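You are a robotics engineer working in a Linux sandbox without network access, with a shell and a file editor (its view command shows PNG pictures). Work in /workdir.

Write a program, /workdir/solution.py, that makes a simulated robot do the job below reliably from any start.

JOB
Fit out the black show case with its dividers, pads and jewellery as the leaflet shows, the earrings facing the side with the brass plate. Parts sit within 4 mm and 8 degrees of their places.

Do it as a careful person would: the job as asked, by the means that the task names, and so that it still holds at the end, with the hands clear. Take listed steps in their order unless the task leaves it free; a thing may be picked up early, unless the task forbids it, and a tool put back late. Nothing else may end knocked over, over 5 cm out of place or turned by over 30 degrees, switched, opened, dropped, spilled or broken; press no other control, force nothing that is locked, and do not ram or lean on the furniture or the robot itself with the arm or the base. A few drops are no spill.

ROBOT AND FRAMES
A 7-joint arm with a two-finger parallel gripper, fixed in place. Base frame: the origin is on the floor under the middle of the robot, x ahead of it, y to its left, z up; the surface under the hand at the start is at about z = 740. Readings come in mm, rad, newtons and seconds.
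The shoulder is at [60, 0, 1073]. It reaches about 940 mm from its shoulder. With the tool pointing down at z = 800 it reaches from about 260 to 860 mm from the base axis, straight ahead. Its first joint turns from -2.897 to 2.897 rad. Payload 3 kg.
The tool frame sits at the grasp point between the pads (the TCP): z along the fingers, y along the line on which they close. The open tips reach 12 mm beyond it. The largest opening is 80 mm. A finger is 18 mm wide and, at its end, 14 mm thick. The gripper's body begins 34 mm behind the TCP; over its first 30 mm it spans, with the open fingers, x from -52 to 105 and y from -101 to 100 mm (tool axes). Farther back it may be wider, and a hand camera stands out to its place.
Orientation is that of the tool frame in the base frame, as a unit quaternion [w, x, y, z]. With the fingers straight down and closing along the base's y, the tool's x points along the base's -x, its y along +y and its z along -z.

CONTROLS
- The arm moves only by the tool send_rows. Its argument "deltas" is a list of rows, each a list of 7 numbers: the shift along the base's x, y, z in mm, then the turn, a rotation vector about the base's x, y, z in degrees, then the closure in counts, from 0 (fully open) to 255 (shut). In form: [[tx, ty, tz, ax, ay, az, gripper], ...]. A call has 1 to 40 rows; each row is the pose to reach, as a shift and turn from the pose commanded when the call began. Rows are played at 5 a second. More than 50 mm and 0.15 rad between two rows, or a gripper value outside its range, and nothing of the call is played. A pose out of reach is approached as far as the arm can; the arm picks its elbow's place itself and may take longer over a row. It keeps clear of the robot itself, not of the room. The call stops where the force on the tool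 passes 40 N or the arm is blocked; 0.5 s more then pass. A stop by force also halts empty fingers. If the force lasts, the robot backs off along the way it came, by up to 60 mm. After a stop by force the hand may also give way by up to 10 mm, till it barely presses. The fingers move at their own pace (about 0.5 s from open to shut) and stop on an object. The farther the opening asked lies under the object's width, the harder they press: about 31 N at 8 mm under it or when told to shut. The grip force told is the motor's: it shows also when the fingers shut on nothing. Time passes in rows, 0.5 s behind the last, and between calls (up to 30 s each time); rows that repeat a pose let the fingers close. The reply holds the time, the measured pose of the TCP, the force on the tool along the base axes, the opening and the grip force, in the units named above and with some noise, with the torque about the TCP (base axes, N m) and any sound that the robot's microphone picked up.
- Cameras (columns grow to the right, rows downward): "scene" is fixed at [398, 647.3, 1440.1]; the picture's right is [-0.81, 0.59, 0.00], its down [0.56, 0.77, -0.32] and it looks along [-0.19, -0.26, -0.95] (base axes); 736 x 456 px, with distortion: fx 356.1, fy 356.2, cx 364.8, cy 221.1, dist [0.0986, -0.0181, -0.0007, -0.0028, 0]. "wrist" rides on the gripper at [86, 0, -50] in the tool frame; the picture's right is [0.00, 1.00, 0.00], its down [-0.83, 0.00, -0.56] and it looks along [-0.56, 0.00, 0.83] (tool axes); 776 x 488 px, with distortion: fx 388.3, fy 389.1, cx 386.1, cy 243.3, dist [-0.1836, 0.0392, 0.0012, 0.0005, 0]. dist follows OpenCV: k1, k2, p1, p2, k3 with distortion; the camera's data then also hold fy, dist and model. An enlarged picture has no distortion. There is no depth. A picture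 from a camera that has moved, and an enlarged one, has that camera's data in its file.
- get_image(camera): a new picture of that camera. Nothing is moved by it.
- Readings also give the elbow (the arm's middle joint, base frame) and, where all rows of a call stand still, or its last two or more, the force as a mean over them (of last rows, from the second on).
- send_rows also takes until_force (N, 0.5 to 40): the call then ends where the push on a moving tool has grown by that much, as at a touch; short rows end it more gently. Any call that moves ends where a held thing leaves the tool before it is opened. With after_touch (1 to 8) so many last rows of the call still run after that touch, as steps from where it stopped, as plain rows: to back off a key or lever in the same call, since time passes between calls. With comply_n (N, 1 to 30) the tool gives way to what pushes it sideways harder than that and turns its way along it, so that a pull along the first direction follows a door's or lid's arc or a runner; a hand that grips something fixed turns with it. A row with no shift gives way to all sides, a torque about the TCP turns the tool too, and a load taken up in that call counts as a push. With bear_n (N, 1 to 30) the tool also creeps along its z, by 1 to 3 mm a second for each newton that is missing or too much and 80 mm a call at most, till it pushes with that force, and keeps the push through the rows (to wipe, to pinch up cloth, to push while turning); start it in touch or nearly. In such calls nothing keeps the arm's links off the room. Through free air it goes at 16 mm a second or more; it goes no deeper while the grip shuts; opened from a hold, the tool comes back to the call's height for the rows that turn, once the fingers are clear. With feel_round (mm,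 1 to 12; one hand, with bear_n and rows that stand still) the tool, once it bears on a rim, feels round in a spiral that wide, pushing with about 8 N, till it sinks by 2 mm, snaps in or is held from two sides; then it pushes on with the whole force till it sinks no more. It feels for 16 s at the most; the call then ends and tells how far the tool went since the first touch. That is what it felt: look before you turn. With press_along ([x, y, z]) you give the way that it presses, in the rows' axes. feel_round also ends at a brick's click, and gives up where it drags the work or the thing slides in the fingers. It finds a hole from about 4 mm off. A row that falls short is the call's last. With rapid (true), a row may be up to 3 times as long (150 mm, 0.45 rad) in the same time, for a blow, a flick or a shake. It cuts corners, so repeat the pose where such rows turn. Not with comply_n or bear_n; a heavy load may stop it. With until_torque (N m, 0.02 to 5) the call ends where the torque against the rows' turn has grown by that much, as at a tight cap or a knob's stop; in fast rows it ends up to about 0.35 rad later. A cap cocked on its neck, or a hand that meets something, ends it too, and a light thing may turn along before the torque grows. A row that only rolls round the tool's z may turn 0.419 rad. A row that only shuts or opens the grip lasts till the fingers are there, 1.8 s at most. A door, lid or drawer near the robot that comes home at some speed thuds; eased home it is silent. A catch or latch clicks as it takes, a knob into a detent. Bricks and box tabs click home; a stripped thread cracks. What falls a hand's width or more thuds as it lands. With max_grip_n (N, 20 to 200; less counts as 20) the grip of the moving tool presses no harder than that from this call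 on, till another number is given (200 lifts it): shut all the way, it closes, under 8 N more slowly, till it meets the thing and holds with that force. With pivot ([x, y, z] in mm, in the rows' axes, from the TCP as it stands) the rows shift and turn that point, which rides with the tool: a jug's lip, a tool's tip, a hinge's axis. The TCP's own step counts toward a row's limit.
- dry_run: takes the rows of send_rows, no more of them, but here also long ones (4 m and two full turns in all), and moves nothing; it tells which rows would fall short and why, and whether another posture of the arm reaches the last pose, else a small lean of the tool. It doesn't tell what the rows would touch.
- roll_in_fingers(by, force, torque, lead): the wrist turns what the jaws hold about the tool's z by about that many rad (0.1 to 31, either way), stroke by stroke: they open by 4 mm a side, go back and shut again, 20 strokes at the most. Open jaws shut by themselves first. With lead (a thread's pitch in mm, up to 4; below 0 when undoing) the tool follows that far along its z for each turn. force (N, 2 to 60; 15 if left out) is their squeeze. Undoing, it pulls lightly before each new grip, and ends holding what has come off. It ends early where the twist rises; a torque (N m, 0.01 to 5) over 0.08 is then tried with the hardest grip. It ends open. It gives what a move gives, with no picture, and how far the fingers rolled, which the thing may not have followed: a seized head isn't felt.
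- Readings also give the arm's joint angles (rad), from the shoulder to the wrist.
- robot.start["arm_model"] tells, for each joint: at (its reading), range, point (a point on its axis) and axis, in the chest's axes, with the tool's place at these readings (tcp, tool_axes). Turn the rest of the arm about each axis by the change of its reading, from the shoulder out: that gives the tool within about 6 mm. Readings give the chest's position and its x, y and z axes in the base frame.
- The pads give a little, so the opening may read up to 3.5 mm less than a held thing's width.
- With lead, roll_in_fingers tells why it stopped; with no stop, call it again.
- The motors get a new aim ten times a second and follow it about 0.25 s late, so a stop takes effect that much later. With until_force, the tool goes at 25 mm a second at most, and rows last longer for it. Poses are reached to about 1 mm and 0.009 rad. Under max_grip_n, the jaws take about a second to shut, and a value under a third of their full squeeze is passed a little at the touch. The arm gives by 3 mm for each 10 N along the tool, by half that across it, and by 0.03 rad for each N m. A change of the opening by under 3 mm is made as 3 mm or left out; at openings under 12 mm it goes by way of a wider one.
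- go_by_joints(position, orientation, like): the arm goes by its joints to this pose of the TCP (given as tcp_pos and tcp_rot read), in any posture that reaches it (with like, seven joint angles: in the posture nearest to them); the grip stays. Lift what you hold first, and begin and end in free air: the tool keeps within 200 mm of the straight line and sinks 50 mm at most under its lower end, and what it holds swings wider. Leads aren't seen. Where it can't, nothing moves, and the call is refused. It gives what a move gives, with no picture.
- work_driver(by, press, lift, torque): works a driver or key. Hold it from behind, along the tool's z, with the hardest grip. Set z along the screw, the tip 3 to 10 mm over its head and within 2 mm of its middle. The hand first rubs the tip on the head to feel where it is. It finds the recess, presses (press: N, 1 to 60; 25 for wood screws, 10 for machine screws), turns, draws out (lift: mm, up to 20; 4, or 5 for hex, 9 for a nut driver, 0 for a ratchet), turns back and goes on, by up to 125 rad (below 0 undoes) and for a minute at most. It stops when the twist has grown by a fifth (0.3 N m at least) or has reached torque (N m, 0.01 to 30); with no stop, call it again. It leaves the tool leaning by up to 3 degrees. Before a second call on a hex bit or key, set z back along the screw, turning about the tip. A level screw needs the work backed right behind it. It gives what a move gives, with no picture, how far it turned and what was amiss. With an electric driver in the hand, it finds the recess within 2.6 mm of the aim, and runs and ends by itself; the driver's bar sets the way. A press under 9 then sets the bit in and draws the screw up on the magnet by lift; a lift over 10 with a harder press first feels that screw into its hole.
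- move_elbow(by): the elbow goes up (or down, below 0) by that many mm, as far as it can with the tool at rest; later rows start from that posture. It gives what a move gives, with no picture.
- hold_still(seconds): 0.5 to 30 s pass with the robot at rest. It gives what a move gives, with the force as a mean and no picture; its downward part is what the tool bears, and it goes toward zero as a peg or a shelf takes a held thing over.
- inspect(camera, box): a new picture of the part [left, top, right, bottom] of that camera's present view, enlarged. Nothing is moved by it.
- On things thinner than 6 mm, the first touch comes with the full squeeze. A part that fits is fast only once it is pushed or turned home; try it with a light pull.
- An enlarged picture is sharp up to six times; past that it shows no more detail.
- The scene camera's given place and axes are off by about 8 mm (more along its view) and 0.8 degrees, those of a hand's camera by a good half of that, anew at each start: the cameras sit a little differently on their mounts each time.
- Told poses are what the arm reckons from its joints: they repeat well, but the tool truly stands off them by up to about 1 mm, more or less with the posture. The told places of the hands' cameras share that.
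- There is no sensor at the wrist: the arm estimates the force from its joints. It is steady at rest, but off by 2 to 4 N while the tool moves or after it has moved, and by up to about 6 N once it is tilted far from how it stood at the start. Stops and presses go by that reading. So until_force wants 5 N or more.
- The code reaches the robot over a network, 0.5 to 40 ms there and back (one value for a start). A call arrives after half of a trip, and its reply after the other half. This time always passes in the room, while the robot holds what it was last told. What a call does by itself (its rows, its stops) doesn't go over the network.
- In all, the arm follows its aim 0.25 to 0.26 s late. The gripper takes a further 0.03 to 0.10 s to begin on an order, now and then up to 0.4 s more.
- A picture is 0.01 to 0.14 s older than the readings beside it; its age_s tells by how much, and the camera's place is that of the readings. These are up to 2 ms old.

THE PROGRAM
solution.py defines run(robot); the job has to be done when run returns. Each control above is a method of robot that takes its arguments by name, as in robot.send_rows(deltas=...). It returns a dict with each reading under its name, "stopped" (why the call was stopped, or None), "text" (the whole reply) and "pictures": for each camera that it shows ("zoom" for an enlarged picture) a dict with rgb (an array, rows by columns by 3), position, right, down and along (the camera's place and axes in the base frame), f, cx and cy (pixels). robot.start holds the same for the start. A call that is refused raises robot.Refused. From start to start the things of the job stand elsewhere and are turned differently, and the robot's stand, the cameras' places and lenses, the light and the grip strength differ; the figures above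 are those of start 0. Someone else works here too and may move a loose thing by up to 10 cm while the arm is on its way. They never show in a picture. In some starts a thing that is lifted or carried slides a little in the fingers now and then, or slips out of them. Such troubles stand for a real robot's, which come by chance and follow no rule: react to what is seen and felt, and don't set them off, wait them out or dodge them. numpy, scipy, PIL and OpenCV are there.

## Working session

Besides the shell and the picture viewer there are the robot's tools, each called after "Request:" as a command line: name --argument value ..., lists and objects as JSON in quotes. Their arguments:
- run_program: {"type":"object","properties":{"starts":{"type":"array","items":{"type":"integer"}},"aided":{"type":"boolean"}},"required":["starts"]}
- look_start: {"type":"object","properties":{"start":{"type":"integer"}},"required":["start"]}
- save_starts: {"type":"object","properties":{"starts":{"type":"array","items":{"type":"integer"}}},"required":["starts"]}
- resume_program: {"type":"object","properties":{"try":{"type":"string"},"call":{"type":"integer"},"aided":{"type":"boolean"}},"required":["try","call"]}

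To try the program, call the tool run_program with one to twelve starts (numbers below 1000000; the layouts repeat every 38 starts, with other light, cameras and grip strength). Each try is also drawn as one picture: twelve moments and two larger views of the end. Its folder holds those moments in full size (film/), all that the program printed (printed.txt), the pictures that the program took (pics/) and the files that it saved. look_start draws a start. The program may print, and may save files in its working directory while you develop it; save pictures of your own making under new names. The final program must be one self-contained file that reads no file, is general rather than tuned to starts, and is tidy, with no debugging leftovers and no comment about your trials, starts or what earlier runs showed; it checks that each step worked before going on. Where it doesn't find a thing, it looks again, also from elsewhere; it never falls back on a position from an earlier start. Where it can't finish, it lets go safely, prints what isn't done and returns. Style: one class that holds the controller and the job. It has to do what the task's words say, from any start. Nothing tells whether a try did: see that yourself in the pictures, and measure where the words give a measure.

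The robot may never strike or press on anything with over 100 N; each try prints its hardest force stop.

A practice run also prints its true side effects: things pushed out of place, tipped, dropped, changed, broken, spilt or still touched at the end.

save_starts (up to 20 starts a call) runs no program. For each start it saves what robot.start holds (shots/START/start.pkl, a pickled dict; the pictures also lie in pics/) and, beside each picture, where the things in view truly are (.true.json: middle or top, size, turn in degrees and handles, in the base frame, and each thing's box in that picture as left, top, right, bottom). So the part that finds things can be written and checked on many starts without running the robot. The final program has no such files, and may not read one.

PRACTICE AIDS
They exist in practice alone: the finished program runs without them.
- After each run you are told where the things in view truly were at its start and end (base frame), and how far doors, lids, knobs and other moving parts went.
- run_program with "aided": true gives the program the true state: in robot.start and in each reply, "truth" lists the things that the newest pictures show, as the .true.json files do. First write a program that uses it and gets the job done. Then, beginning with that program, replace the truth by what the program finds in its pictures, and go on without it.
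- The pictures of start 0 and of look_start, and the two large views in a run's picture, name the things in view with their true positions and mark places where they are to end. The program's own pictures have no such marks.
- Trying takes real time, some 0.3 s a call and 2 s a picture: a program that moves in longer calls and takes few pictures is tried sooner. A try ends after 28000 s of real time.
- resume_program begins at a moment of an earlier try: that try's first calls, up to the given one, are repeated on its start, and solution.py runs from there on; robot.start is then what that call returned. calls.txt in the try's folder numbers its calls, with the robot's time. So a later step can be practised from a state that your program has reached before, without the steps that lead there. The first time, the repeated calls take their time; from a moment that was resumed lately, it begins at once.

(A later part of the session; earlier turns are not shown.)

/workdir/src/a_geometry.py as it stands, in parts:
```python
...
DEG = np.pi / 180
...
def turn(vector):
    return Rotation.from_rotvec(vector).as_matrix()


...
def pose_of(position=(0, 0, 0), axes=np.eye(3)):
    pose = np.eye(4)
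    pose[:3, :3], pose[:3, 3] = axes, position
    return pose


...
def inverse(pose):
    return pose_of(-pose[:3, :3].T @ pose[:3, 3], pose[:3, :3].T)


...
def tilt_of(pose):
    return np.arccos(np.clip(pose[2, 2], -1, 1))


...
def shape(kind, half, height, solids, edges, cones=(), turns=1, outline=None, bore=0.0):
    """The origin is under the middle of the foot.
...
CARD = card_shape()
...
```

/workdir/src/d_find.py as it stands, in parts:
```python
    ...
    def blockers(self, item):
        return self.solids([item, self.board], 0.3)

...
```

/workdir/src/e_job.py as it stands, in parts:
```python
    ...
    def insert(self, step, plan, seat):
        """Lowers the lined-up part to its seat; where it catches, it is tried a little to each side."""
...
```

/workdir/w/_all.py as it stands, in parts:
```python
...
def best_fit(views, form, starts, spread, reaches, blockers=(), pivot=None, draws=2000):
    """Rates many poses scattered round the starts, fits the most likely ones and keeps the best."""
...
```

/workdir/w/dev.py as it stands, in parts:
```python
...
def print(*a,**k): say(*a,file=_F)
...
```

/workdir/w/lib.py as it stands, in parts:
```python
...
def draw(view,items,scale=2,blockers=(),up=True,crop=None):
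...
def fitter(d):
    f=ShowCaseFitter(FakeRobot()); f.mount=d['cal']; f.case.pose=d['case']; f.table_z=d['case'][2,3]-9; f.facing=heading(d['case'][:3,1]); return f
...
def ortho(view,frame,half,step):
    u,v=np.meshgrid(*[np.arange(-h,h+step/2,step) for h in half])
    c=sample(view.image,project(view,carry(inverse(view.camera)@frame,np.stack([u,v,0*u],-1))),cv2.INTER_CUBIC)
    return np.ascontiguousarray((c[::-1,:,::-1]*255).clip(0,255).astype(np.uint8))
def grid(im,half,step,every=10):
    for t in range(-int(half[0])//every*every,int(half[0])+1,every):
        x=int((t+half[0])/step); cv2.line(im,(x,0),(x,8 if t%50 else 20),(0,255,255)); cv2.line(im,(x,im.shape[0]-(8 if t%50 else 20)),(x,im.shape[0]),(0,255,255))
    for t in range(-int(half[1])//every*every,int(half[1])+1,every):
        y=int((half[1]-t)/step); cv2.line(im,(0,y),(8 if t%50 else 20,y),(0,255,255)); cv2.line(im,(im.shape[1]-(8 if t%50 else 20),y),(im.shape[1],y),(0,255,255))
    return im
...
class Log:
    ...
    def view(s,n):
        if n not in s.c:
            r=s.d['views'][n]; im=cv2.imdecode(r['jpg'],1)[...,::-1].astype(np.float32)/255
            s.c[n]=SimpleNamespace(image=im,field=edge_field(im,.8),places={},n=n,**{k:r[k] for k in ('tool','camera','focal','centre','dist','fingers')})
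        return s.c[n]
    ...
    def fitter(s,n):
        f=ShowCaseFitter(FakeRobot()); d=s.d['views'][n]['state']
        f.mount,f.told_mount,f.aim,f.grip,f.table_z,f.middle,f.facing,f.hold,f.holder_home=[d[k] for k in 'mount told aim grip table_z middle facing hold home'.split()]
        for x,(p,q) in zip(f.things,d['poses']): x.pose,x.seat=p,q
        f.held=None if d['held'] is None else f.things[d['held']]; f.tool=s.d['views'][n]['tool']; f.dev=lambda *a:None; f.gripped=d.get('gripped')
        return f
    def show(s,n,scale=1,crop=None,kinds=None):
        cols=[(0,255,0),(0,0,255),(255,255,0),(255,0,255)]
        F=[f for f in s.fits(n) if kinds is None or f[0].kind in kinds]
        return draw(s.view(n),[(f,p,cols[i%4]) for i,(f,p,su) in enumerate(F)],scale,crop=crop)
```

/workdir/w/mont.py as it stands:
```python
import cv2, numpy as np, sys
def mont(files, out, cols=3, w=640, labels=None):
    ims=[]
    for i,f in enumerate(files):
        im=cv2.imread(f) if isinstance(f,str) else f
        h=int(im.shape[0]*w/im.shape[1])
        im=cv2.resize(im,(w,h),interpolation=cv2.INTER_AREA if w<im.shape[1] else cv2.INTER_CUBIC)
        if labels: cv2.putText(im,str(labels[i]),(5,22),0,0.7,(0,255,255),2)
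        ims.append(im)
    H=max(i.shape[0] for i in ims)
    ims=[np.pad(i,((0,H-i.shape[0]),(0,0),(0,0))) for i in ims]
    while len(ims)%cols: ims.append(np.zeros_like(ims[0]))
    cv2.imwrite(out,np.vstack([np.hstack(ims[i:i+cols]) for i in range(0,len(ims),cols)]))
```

```bash
cd /workdir && for s in 78 108; do echo "#### $s"; grep -v Traceback runs/015_start$s/dev.txt | grep -v '^  File\|^    [a-z~^ ]*$\|~~~' | tail -22 | cut -c1-260; done; for s in 77 83; do echo "#### $s"; awk '/== step 13/,/Traceback/' runs/015_start$s/dev.txt | cut -c1-200; done
```

```text
#### 78
      miss [-0.33 -0.17 -0.94  0.11 -0.61 -0.46]
      held 0.904 0.904 P(-0.2 -0.7 0.2 y0.18 t0.8) P(-0.2 -0.7 0.2 y0.18 t0.8)
      miss [ 0.03  0.09 -0.34 -0.03  0.15  0.07]
   line_up cream/cream P(0.0 0.0 0.0 y180.00 t0.0) -> P(598.8 88.0 755.3 y-90.12 t0.3) crea:0.90 crea:0.90 case:0.83 crea:0.90 crea:0.90 case:0.84  v32
      insert None -1.07 [-1.6 -1.7  1.7]
      seat [-0.83 -0.31 -1.96] 0.259 0.947
   check_seat cream cream/cream -> True case:0.83 crea:0.95  v33
== step 4 cream/cream call 161 t 240 real 322
   examine cream -> view34 crea:0.90  v34
   plan cream cream/cream -> plan(c0.6 lean 0/0 yaw -31/90 open 32)   v34
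   take cream plan(c0.6 lean 0/0 yaw -31/90 open 32) -> True crea:0.85 open 19.2 v35
   ! call 173 stopped in row 5: the held thing left the tool; the commanded pose is now the measured one F [-1.0, -0.1, -1.2] open 0.0 
    try: main(s,RESUME[1] if RESUME else None)
    try: s.do_job(first or 0)
    if not self.fit_part(step):
    n=len(sup); r=f(*a,**k)
    elif self.take(item, plan, view) and self.put_in(step, plan):
    self.put_down(plan, plan.take)
    self.slipped(item)
    raise RuntimeError("slipped " + item.name)
RuntimeError: slipped cream
end t 271 real 349
#### 108
   ! call 94 stopped in row 8: touch F [0.3, 0.3, 1.0] open 3.3 
      insert None 21.8 [0.3 0.3 1. ]
      insert None 0.718 [2.6 0.6 4. ]
      seat [-0.    0.15 -0.82] 1.25 0.993
   check_seat pale wood short short/pale wood -> True case:0.89 shor:0.99  v23
== step 2 short/pale wood call 116 t 153 real 206
   examine pale wood short -> view24 shor:0.97  v24
   plan pale wood short short/pale wood -> plan(c1.2 lean 0/0 yaw 135/45 open 16)   v24
   take pale wood short plan(c1.2 lean 0/0 yaw 135/45 open 16) -> True shor:0.94 open 3.4 v25
   ! call 129 stopped in row 5: the held thing left the tool; the commanded pose is now the measured one F [-0.8, -0.1, -0.9] open 0.0 
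   travel P(673.0 325.0 836.7 y-135.32 t180.0) -> False   v25
   line_up short/pale wood P(0.0 0.0 0.0 y0.00 t0.0) -> None   v25
    try: main(s,RESUME[1] if RESUME else None)
    try: s.do_job(first or 0)
    if not self.fit_part(step):
    n=len(sup); r=f(*a,**k)
    elif self.take(item, plan, view) and self.put_in(step, plan):
    self.put_down(plan, plan.take)
    self.slipped(item)
    raise RuntimeError("slipped " + item.name)
RuntimeError: slipped pale wood short
end t 188 real 245
#### 77
== step 13 card/black call 642 t 823 real 1094
   examine black card -> view126 card:0.99  v126
   plan black card card/black -> plan(c0.5 lean 0/0 yaw 135/135 open 22)   v126
   take black card plan(c0.5 lean 0/0 yaw 135/135 open 22) -> True card:0.89 open 4.2 v127
      held 0.606 0.75 P(1.4 0.7 1.0 y0.86 t1.7) P(2.6 0.7 10.5 y2.53 t17.3)
      pad 0.847 [-0.48 -0.08 -1.07]
      miss [-22.14  -0.14 -17.55 -19.94   2.18 -32.35]
      held 0.68 0.769 P(0.4 0.2 0.0 y-0.19 t1.5) P(8.0 -0.5 9.8 y-0.91 t1.2)
      pad 0.911 [-0.96 -0.2  -1.32]
      miss [-5.8   0.86 12.33 -5.75  0.04 11.39]
      held 0.683 0.723 P(-0.4 -0.0 -0.1 y0.03 t2.0) P(10.1 -0.5 4.3 y1.51 t0.8)
      pad 0.913 [-0.91 -0.22 -1.29]
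      miss [-1.92  0.48  0.07 -1.89  0.4  -1.72]
      held 0.693 0.784 P(1.9 -0.2 1.1 y0.14 t1.3) P(0.5 0.2 8.7 y0.34 t10.5)
      pad 0.929 [-0.89 -0.19 -1.33]
      miss [-10.74   0.41  10.77 -10.16   0.31   3.25]
      held 0.651 0.752 P(-0.1 0.0 -1.6 y0.14 t2.3) P(5.0 -0.5 -9.0 y1.75 t6.9)
      pad 0.917 [-1.02 -0.2  -1.45]
      miss [-19.72  -0.91  -2.68 -19.41   0.48  -8.54]
      held 0.62 0.655 P(-0.0 0.3 -0.6 y-0.49 t0.9) P(7.0 -0.2 3.9 y0.25 t0.3)
      pad 0.926 [-1.26 -0.19 -1.26]
      miss [ 0.81  0.44 -0.3   0.84 -0.19  0.32]
      held 0.621 0.668 P(-1.1 -0.3 0.5 y0.14 t1.2) P(7.6 -0.2 5.0 y0.48 t5.7)
      pad 0.926 [-1.27 -0.18 -1.37]
      miss [ 2.09 -0.46  0.43  2.07  0.04  0.62]
      held 0.667 0.673 P(-1.2 -0.1 1.2 y-0.02 t0.4) P(-1.2 -0.2 1.3 y0.02 t0.4)
      pad 0.937 [-1.26 -0.18 -1.52]
      miss [-0.5  -0.32  0.87 -0.5  -0.18  0.27]
      held 0.619 0.666 P(-1.4 0.1 0.6 y-0.31 t0.8) P(9.9 0.3 3.6 y0.06 t5.3)
      pad 0.931 [-1.29 -0.18 -1.56]
      miss [ 0.2  -0.21 -0.67  0.2  -0.16 -0.54]
   line_up card/black P(0.0 0.0 0.0 y0.00 t0.0) -> P(594.4 339.2 758.6 y-44.80 t0.0) card:0.67 card:0.67 case:0.85 card:0.62 card:0.67 case:0.86  v136
      insert None -2.6 [ 0.7 -1.7 -0.6]
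      seat [1.15 0.16 3.82] 4.22 0.576
   check_seat black card card/black -> False case:0.79 card:0.58  v137
Traceback (most recent call last):
#### 83
== step 13 card/black call 433 t 581 real 719
   examine black card -> view87 card:0.82  v87
   plan black card card/black -> plan(c0.4 lean 0/0 yaw 133/133 open 22)   v87
   take black card plan(c0.4 lean 0/0 yaw 133/133 open 22) -> True card:0.75 open 3.9 v88
      held 0.536 0.518 P(0.0 -0.6 0.0 y-0.16 t0.8) P(-2.4 -0.5 1.0 y-0.26 t1.4)
      pad 0.867 [ 0.4   0.62 -0.25]
      miss [ -0.89  -0.6  -31.76  -0.9   -0.49 -32.26]
      held 0.475 0.542 P(1.0 -0.7 -1.0 y-0.18 t1.4) P(0.2 -0.5 3.4 y-0.94 t16.3)
      pad 0.741 [ 0.35  0.4  -0.44]
      miss [-18.11   0.3    7.33 -16.21  -0.36  -6.22]
      held 0.597 0.652 P(1.5 0.1 1.2 y-0.15 t2.5) P(6.3 0.3 2.3 y-1.14 t7.3)
      pad 0.802 [ 0.38  0.48 -0.67]
      miss [-13.93   1.     6.58 -13.48  -0.22   0.35]
      held 0.619 0.687 P(-0.6 -0.2 -0.2 y0.39 t1.2) P(5.0 -0.2 7.6 y-0.52 t6.9)
      pad 0.865 [ 0.39  0.51 -0.6 ]
      miss [-10.37   1.03  11.16  -9.99   0.18   5.33]
      held 0.532 0.647 P(0.6 -0.1 -0.5 y0.34 t0.3) P(8.1 -0.4 -8.4 y0.54 t5.0)
      pad 0.938 [ 0.26  0.51 -0.59]
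      miss [-18.16   0.21  -1.51 -17.99   0.56  -5.86]
      held 0.462 0.572 P(-0.4 -0.1 0.4 y0.19 t0.6) P(1.1 -0.1 -7.0 y-0.68 t5.2)
      pad 0.937 [ 1.1   0.56 -0.69]
      miss [-12.71  -1.9   -4.39 -12.5   -1.89  -8.96]
      held 0.484 0.525 P(0.3 -0.1 -0.1 y0.28 t0.3) P(4.2 -0.5 2.4 y0.40 t0.8)
      pad 0.924 [ 0.94  0.66 -0.63]
      miss [-0.3   0.4  -0.15 -0.3   0.33 -0.28]
   line_up card/black P(0.0 0.0 0.0 y0.00 t0.0) -> P(581.2 413.3 760.3 y-46.94 t0.1) card:0.46 card:0.57 case:0.84 card:0.48 card:0.52 case:0.84  v95
   ! call 467 stopped in row 14: touch F [0.1, -1.0, 1.1] open 3.9 
      insert None -0.598 [ 0.1 -1.   1.1]
      seat [ 0.36  0.05 -0.94] 0.987 0.317
   check_seat black card card/black -> False case:0.75 card:0.32  v96
Traceback (most recent call last):
```

```bash
cd /workdir && OMP_NUM_THREADS=1 python - <<'E'
import sys; sys.path.insert(0,'/workdir/w')
from lib import *
L=Log('015_start83'); M=Log('015_start108')
ims=[L.show(87,3,crop=25),L.show(88,1),draw(L.view(89),[],1),L.show(89,1),L.show(96,3,crop=25,kinds=['card']),M.show(26,1)]
ims=[cv2.resize(i,(776,488)) if i.shape[0]!=i.shape[1] else cv2.copyMakeBorder(cv2.resize(i,(488,488)),0,0,144,144,0) for i in ims]
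mont(ims,'w/m.png',2,776,[87,88,89,89,96,'108:26'])
E
```

```text
(no output)
```

View /workdir/w/m.png

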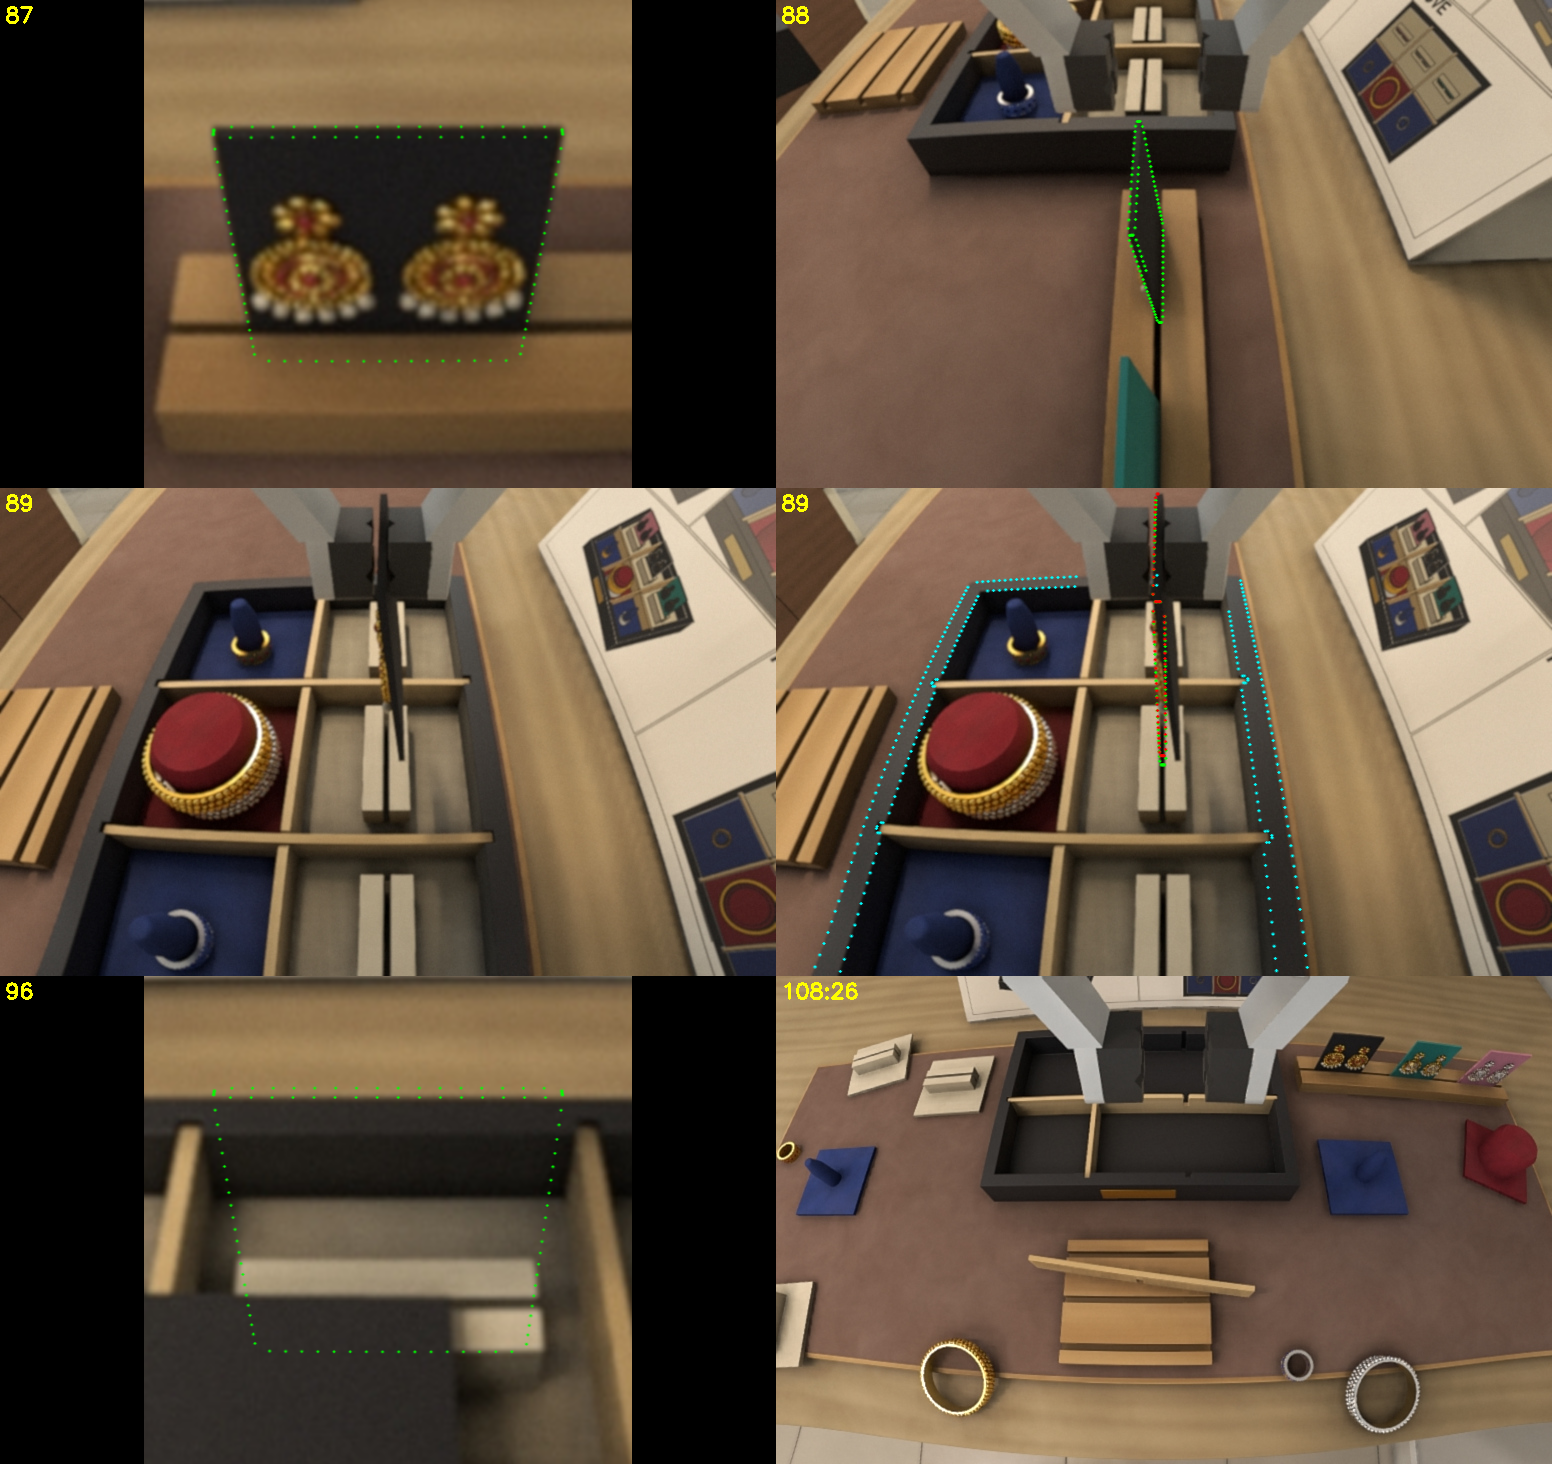

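```bash
cd /workdir && OMP_NUM_THREADS=1 python - <<'E'
import sys; sys.path.insert(0,'/workdir/w')
from lib import *
L=Log('015_start77'); v=L.view(126); f=L.fitter(126); ims=[]
for it in f.parts[13:]:
    p,su=best_fit([v],CARD,[it.pose],(4,2,1,.05,.005,.05),(8,4,2),f.blockers(it)); print(it.name,su,(inverse(f.card_holder.pose)@p)[:3,3],tilt_of(p)/DEG)
    fr=p@pose_of((0,-2.5,32),turn([np.pi/2,0,0])); ims.append(grid(ortho(v,fr,(30,36),.125),(30,36),.125,2))
mont(ims,'w/m.png',3,481,range(3))
E
grep -n "seat \|^==" runs/015_start77/dev.txt runs/015_start83/dev.txt | grep -v check | cut -d: -f3- | paste - - | cut -c1-120; grep -c miss runs/015_start{77,83}/dev.txt; grep insert runs/015_start77/dev.txt | awk '{print $2,$3,$4}' | tr '\n' ';'; echo;  grep insert runs/015_start83/dev.txt | awk '{print $2,$3,$4}' | tr '\n' ';'
```

```text
black card 0.9844719951655068 [85.02 -1.27  3.53] 6.423388732377115
teal card 0.777009378262665 [1.38 0.55 4.55] 5.855672681395819
pink card 0.7786382571260473 [-85.04  -1.48   3.9 ] 6.727612395654356
== step 0 long/pale wood call 32 t 39 real 77	      seat [-0.    0.21 -0.48] 2.18 0.99
== step 1 short/pale wood call 79 t 124 real 170	      seat [0.   0.12 0.25] 3.71 0.994
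== step 2 short/pale wood call 118 t 172 real 258	      seat [0.   0.03 0.04] 1 0.993
== step 3 cream/cream call 155 t 221 real 337	      seat [-0.09  0.67 -2.06] 0.165 0.916
== step 4 cream/cream call 190 t 264 real 389	      seat [ 0.12  0.71 -1.77] 0.55 0.848
== step 5 cream/cream call 218 t 298 real 426	      seat [-0.04 -0.41 -1.52] 0.467 0.898
== step 6 blue/blue call 243 t 330 real 460	      seat [ 0.31 -0.44 -0.02] 0.162 0.82
== step 7 red/red call 320 t 423 real 591	      seat [-0.14 -0.42  0.29] 0.539 0.757
== step 8 blue/blue call 345 t 459 real 631	      seat [ 0.05 -0.99 -1.22] 0.458 0.635
== step 9 bangle/silver call 521 t 678 real 932	      seat [ 0.68 -1.26  0.64] 1.99 0.74
== step 10 ring/gold call 549 t 712 real 970	      seat [ 0.67 -0.98  0.37] 1.71 0.916
== step 11 bangle/gold call 580 t 749 real 1010	      seat [ 1.34 -0.83 -0.53] 3.97 0.788
== step 12 ring/silver call 611 t 788 real 1053	      seat [ 0.23 -0.68 -0.16] 0.774 0.881
== step 13 card/black call 642 t 823 real 1094	      seat [1.15 0.16 3.82] 4.22 0.576
== step 0 long/pale wood call 32 t 38 real 80	      seat [0.   0.75 0.99] 1.29 0.944
== step 1 short/pale wood call 66 t 109 real 126	      seat [-0.    0.6   0.33] 3.02 0.96
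== step 2 short/pale wood call 140 t 193 real 295	      seat [0.   0.16 0.57] 5.78 0.985
== step 3 cream/cream call 165 t 230 real 340	      seat [-0.06 -0.62 -0.84] 0.995 0.757
== step 4 cream/cream call 193 t 267 real 381	      seat [ 0.17 -0.22 -1.15] 0.528 0.858
== step 5 cream/cream call 224 t 305 real 424	      seat [ 0.42 -0.6  -0.54] 0.177 0.905
== step 6 blue/blue call 252 t 346 real 469	      seat [-0.21  0.03 -0.41] 0.378 0.721
== step 7 red/red call 280 t 379 real 508	      seat [ 0.43 -0.43 -0.1 ] 0.396 0.72
== step 8 blue/blue call 305 t 416 real 548	      seat [ 0.09 -0.42 -1.03] 0.41 0.721
== step 9 bangle/silver call 330 t 451 real 584	      seat [-0.32 -0.91 -0.44] 2.28 0.701
== step 10 ring/gold call 355 t 482 real 614	      seat [-1.16  0.21 -0.41] 0.809 0.88
== step 11 bangle/gold call 380 t 515 real 646	      seat [ 0.9  -0.59 -1.41] 2.16 0.615
== step 12 ring/silver call 405 t 547 real 681	      seat [ 0.01  0.09 -0.13] 0.0953 0.808
== step 13 card/black call 433 t 581 real 719	      seat [ 0.36  0.05 -0.94] 0.987 0.317
runs/015_start77/dev.txt:86
runs/015_start83/dev.txt:47
None 5.03 [;None 4.65 [-0.3;[0.8,0] 6.21 [-0.6;[-0.8,0] 3.09 [-0.4;[0,0.8] 4.8 [;[0,-0.8] 3.45 [;[0.8,0.8] 3.58 [0.6;[-0.8,-0.8] 2.65 [;None 17 [;None 9.48 [2.8;[0.8,0] -0.87 [-0.5;None 20 [1.7;None 3.01 [;[0.8,0] 2.08 [-0.5;None 21.8 [0.8;None -0.424 [1.3;None -0.811 [;None -0.556 [;None 20.9 [;None 20.5 [0.1;[0.8,0] 20.7 [1.8;[-0.8,0] 20.9 [;[0,0.8] 20.8 [;[0,-0.8] 20.4 [1.5;[0.8,0.8] 20.8 [;[-0.8,-0.8] 21 [0.9;[0.8,-0.8] 20.4 [;[-0.8,0.8] 20.4 [;None -0.558 [0.6;None -0.546 [2.;None 21.5 [0.7;None 21.4 [-0.6;[0.8,0] 21.5 [1.;[-0.8,0] 21.3 [0.5;[0,0.8] 21.5 [;[0,-0.8] 21.4 [0.2;[0.8,0.8] 21.3 [0.3;[-0.8,-0.8] 21.1 [1.3;[0.8,-0.8] 21.3 [0.6;[-0.8,0.8] 20.7 [-0.3;None 21.9 [;None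 21.6 [;[0.8,0] 21.7 [;[-0.8,0] 21.6 [0.8;[0,0.8] 21.6 [1.;[0,-0.8] 21.7 [-0.7;[0.8,0.8] 21.7 [0.7;[-0.8,-0.8] 21.6 [;[0.8,-0.8] 21.5 [;[-0.8,0.8] 21.1 [-0.1;None 21.7 [;None 21.6 [;[0.8,0] 21.5 [-0.8;[-0.8,0] 21.3 [;[0,0.8] 21 [;[0,-0.8] 22.1 [-0.2;[0.8,0.8] 21.3 [-0.3;[-0.8,-0.8] 21.2 [-0.4;[0.8,-0.8] 21.2 [;[-0.8,0.8] 21.2 [-0.2;None 20.7 [;None 20.7 [;[0.8,0] 20.3 [;[-0.8,0] 20.3 [;[0,0.8] 20.3 [;[0,-0.8] 20.5 [;[0.8,0.8] 20.4 [-1.;[-0.8,-0.8] 20.2 [;[0.8,-0.8] 20.5 [;[-0.8,0.8] 20.4 [0.9;None -0.603 [-0.2;None 14.2 [-0.3;None 2.22 [;None 1.83 [1.;None 1.9 [;None -2.6 [;
None 0.126 [-0.1;None 22.6 [;None 19.6 [;[0.8,0] 18.8 [;[-0.8,0] 17.4 [1.2;[0,0.8] 17.9 [;[0,-0.8] 18.3 [;[0.8,0.8] 13.5 [;[-0.8,-0.8] 13.3 [;[0.8,-0.8] 14.8 [;[-0.8,0.8] 13 [;None 23.8 [;None 22.9 [;[0.8,0] 23.4 [;[-0.8,0] 2.17 [;None -0.141 [;None -0.55 [;None -0.45 [-1.;None -0.269 [;None 0.348 [-0.2;None -0.519 [;None -0.411 [-0.7;None 14.2 [;None 1.92 [1.3;None 2.54 [;None 1.61 [;None -0.598 [;
```

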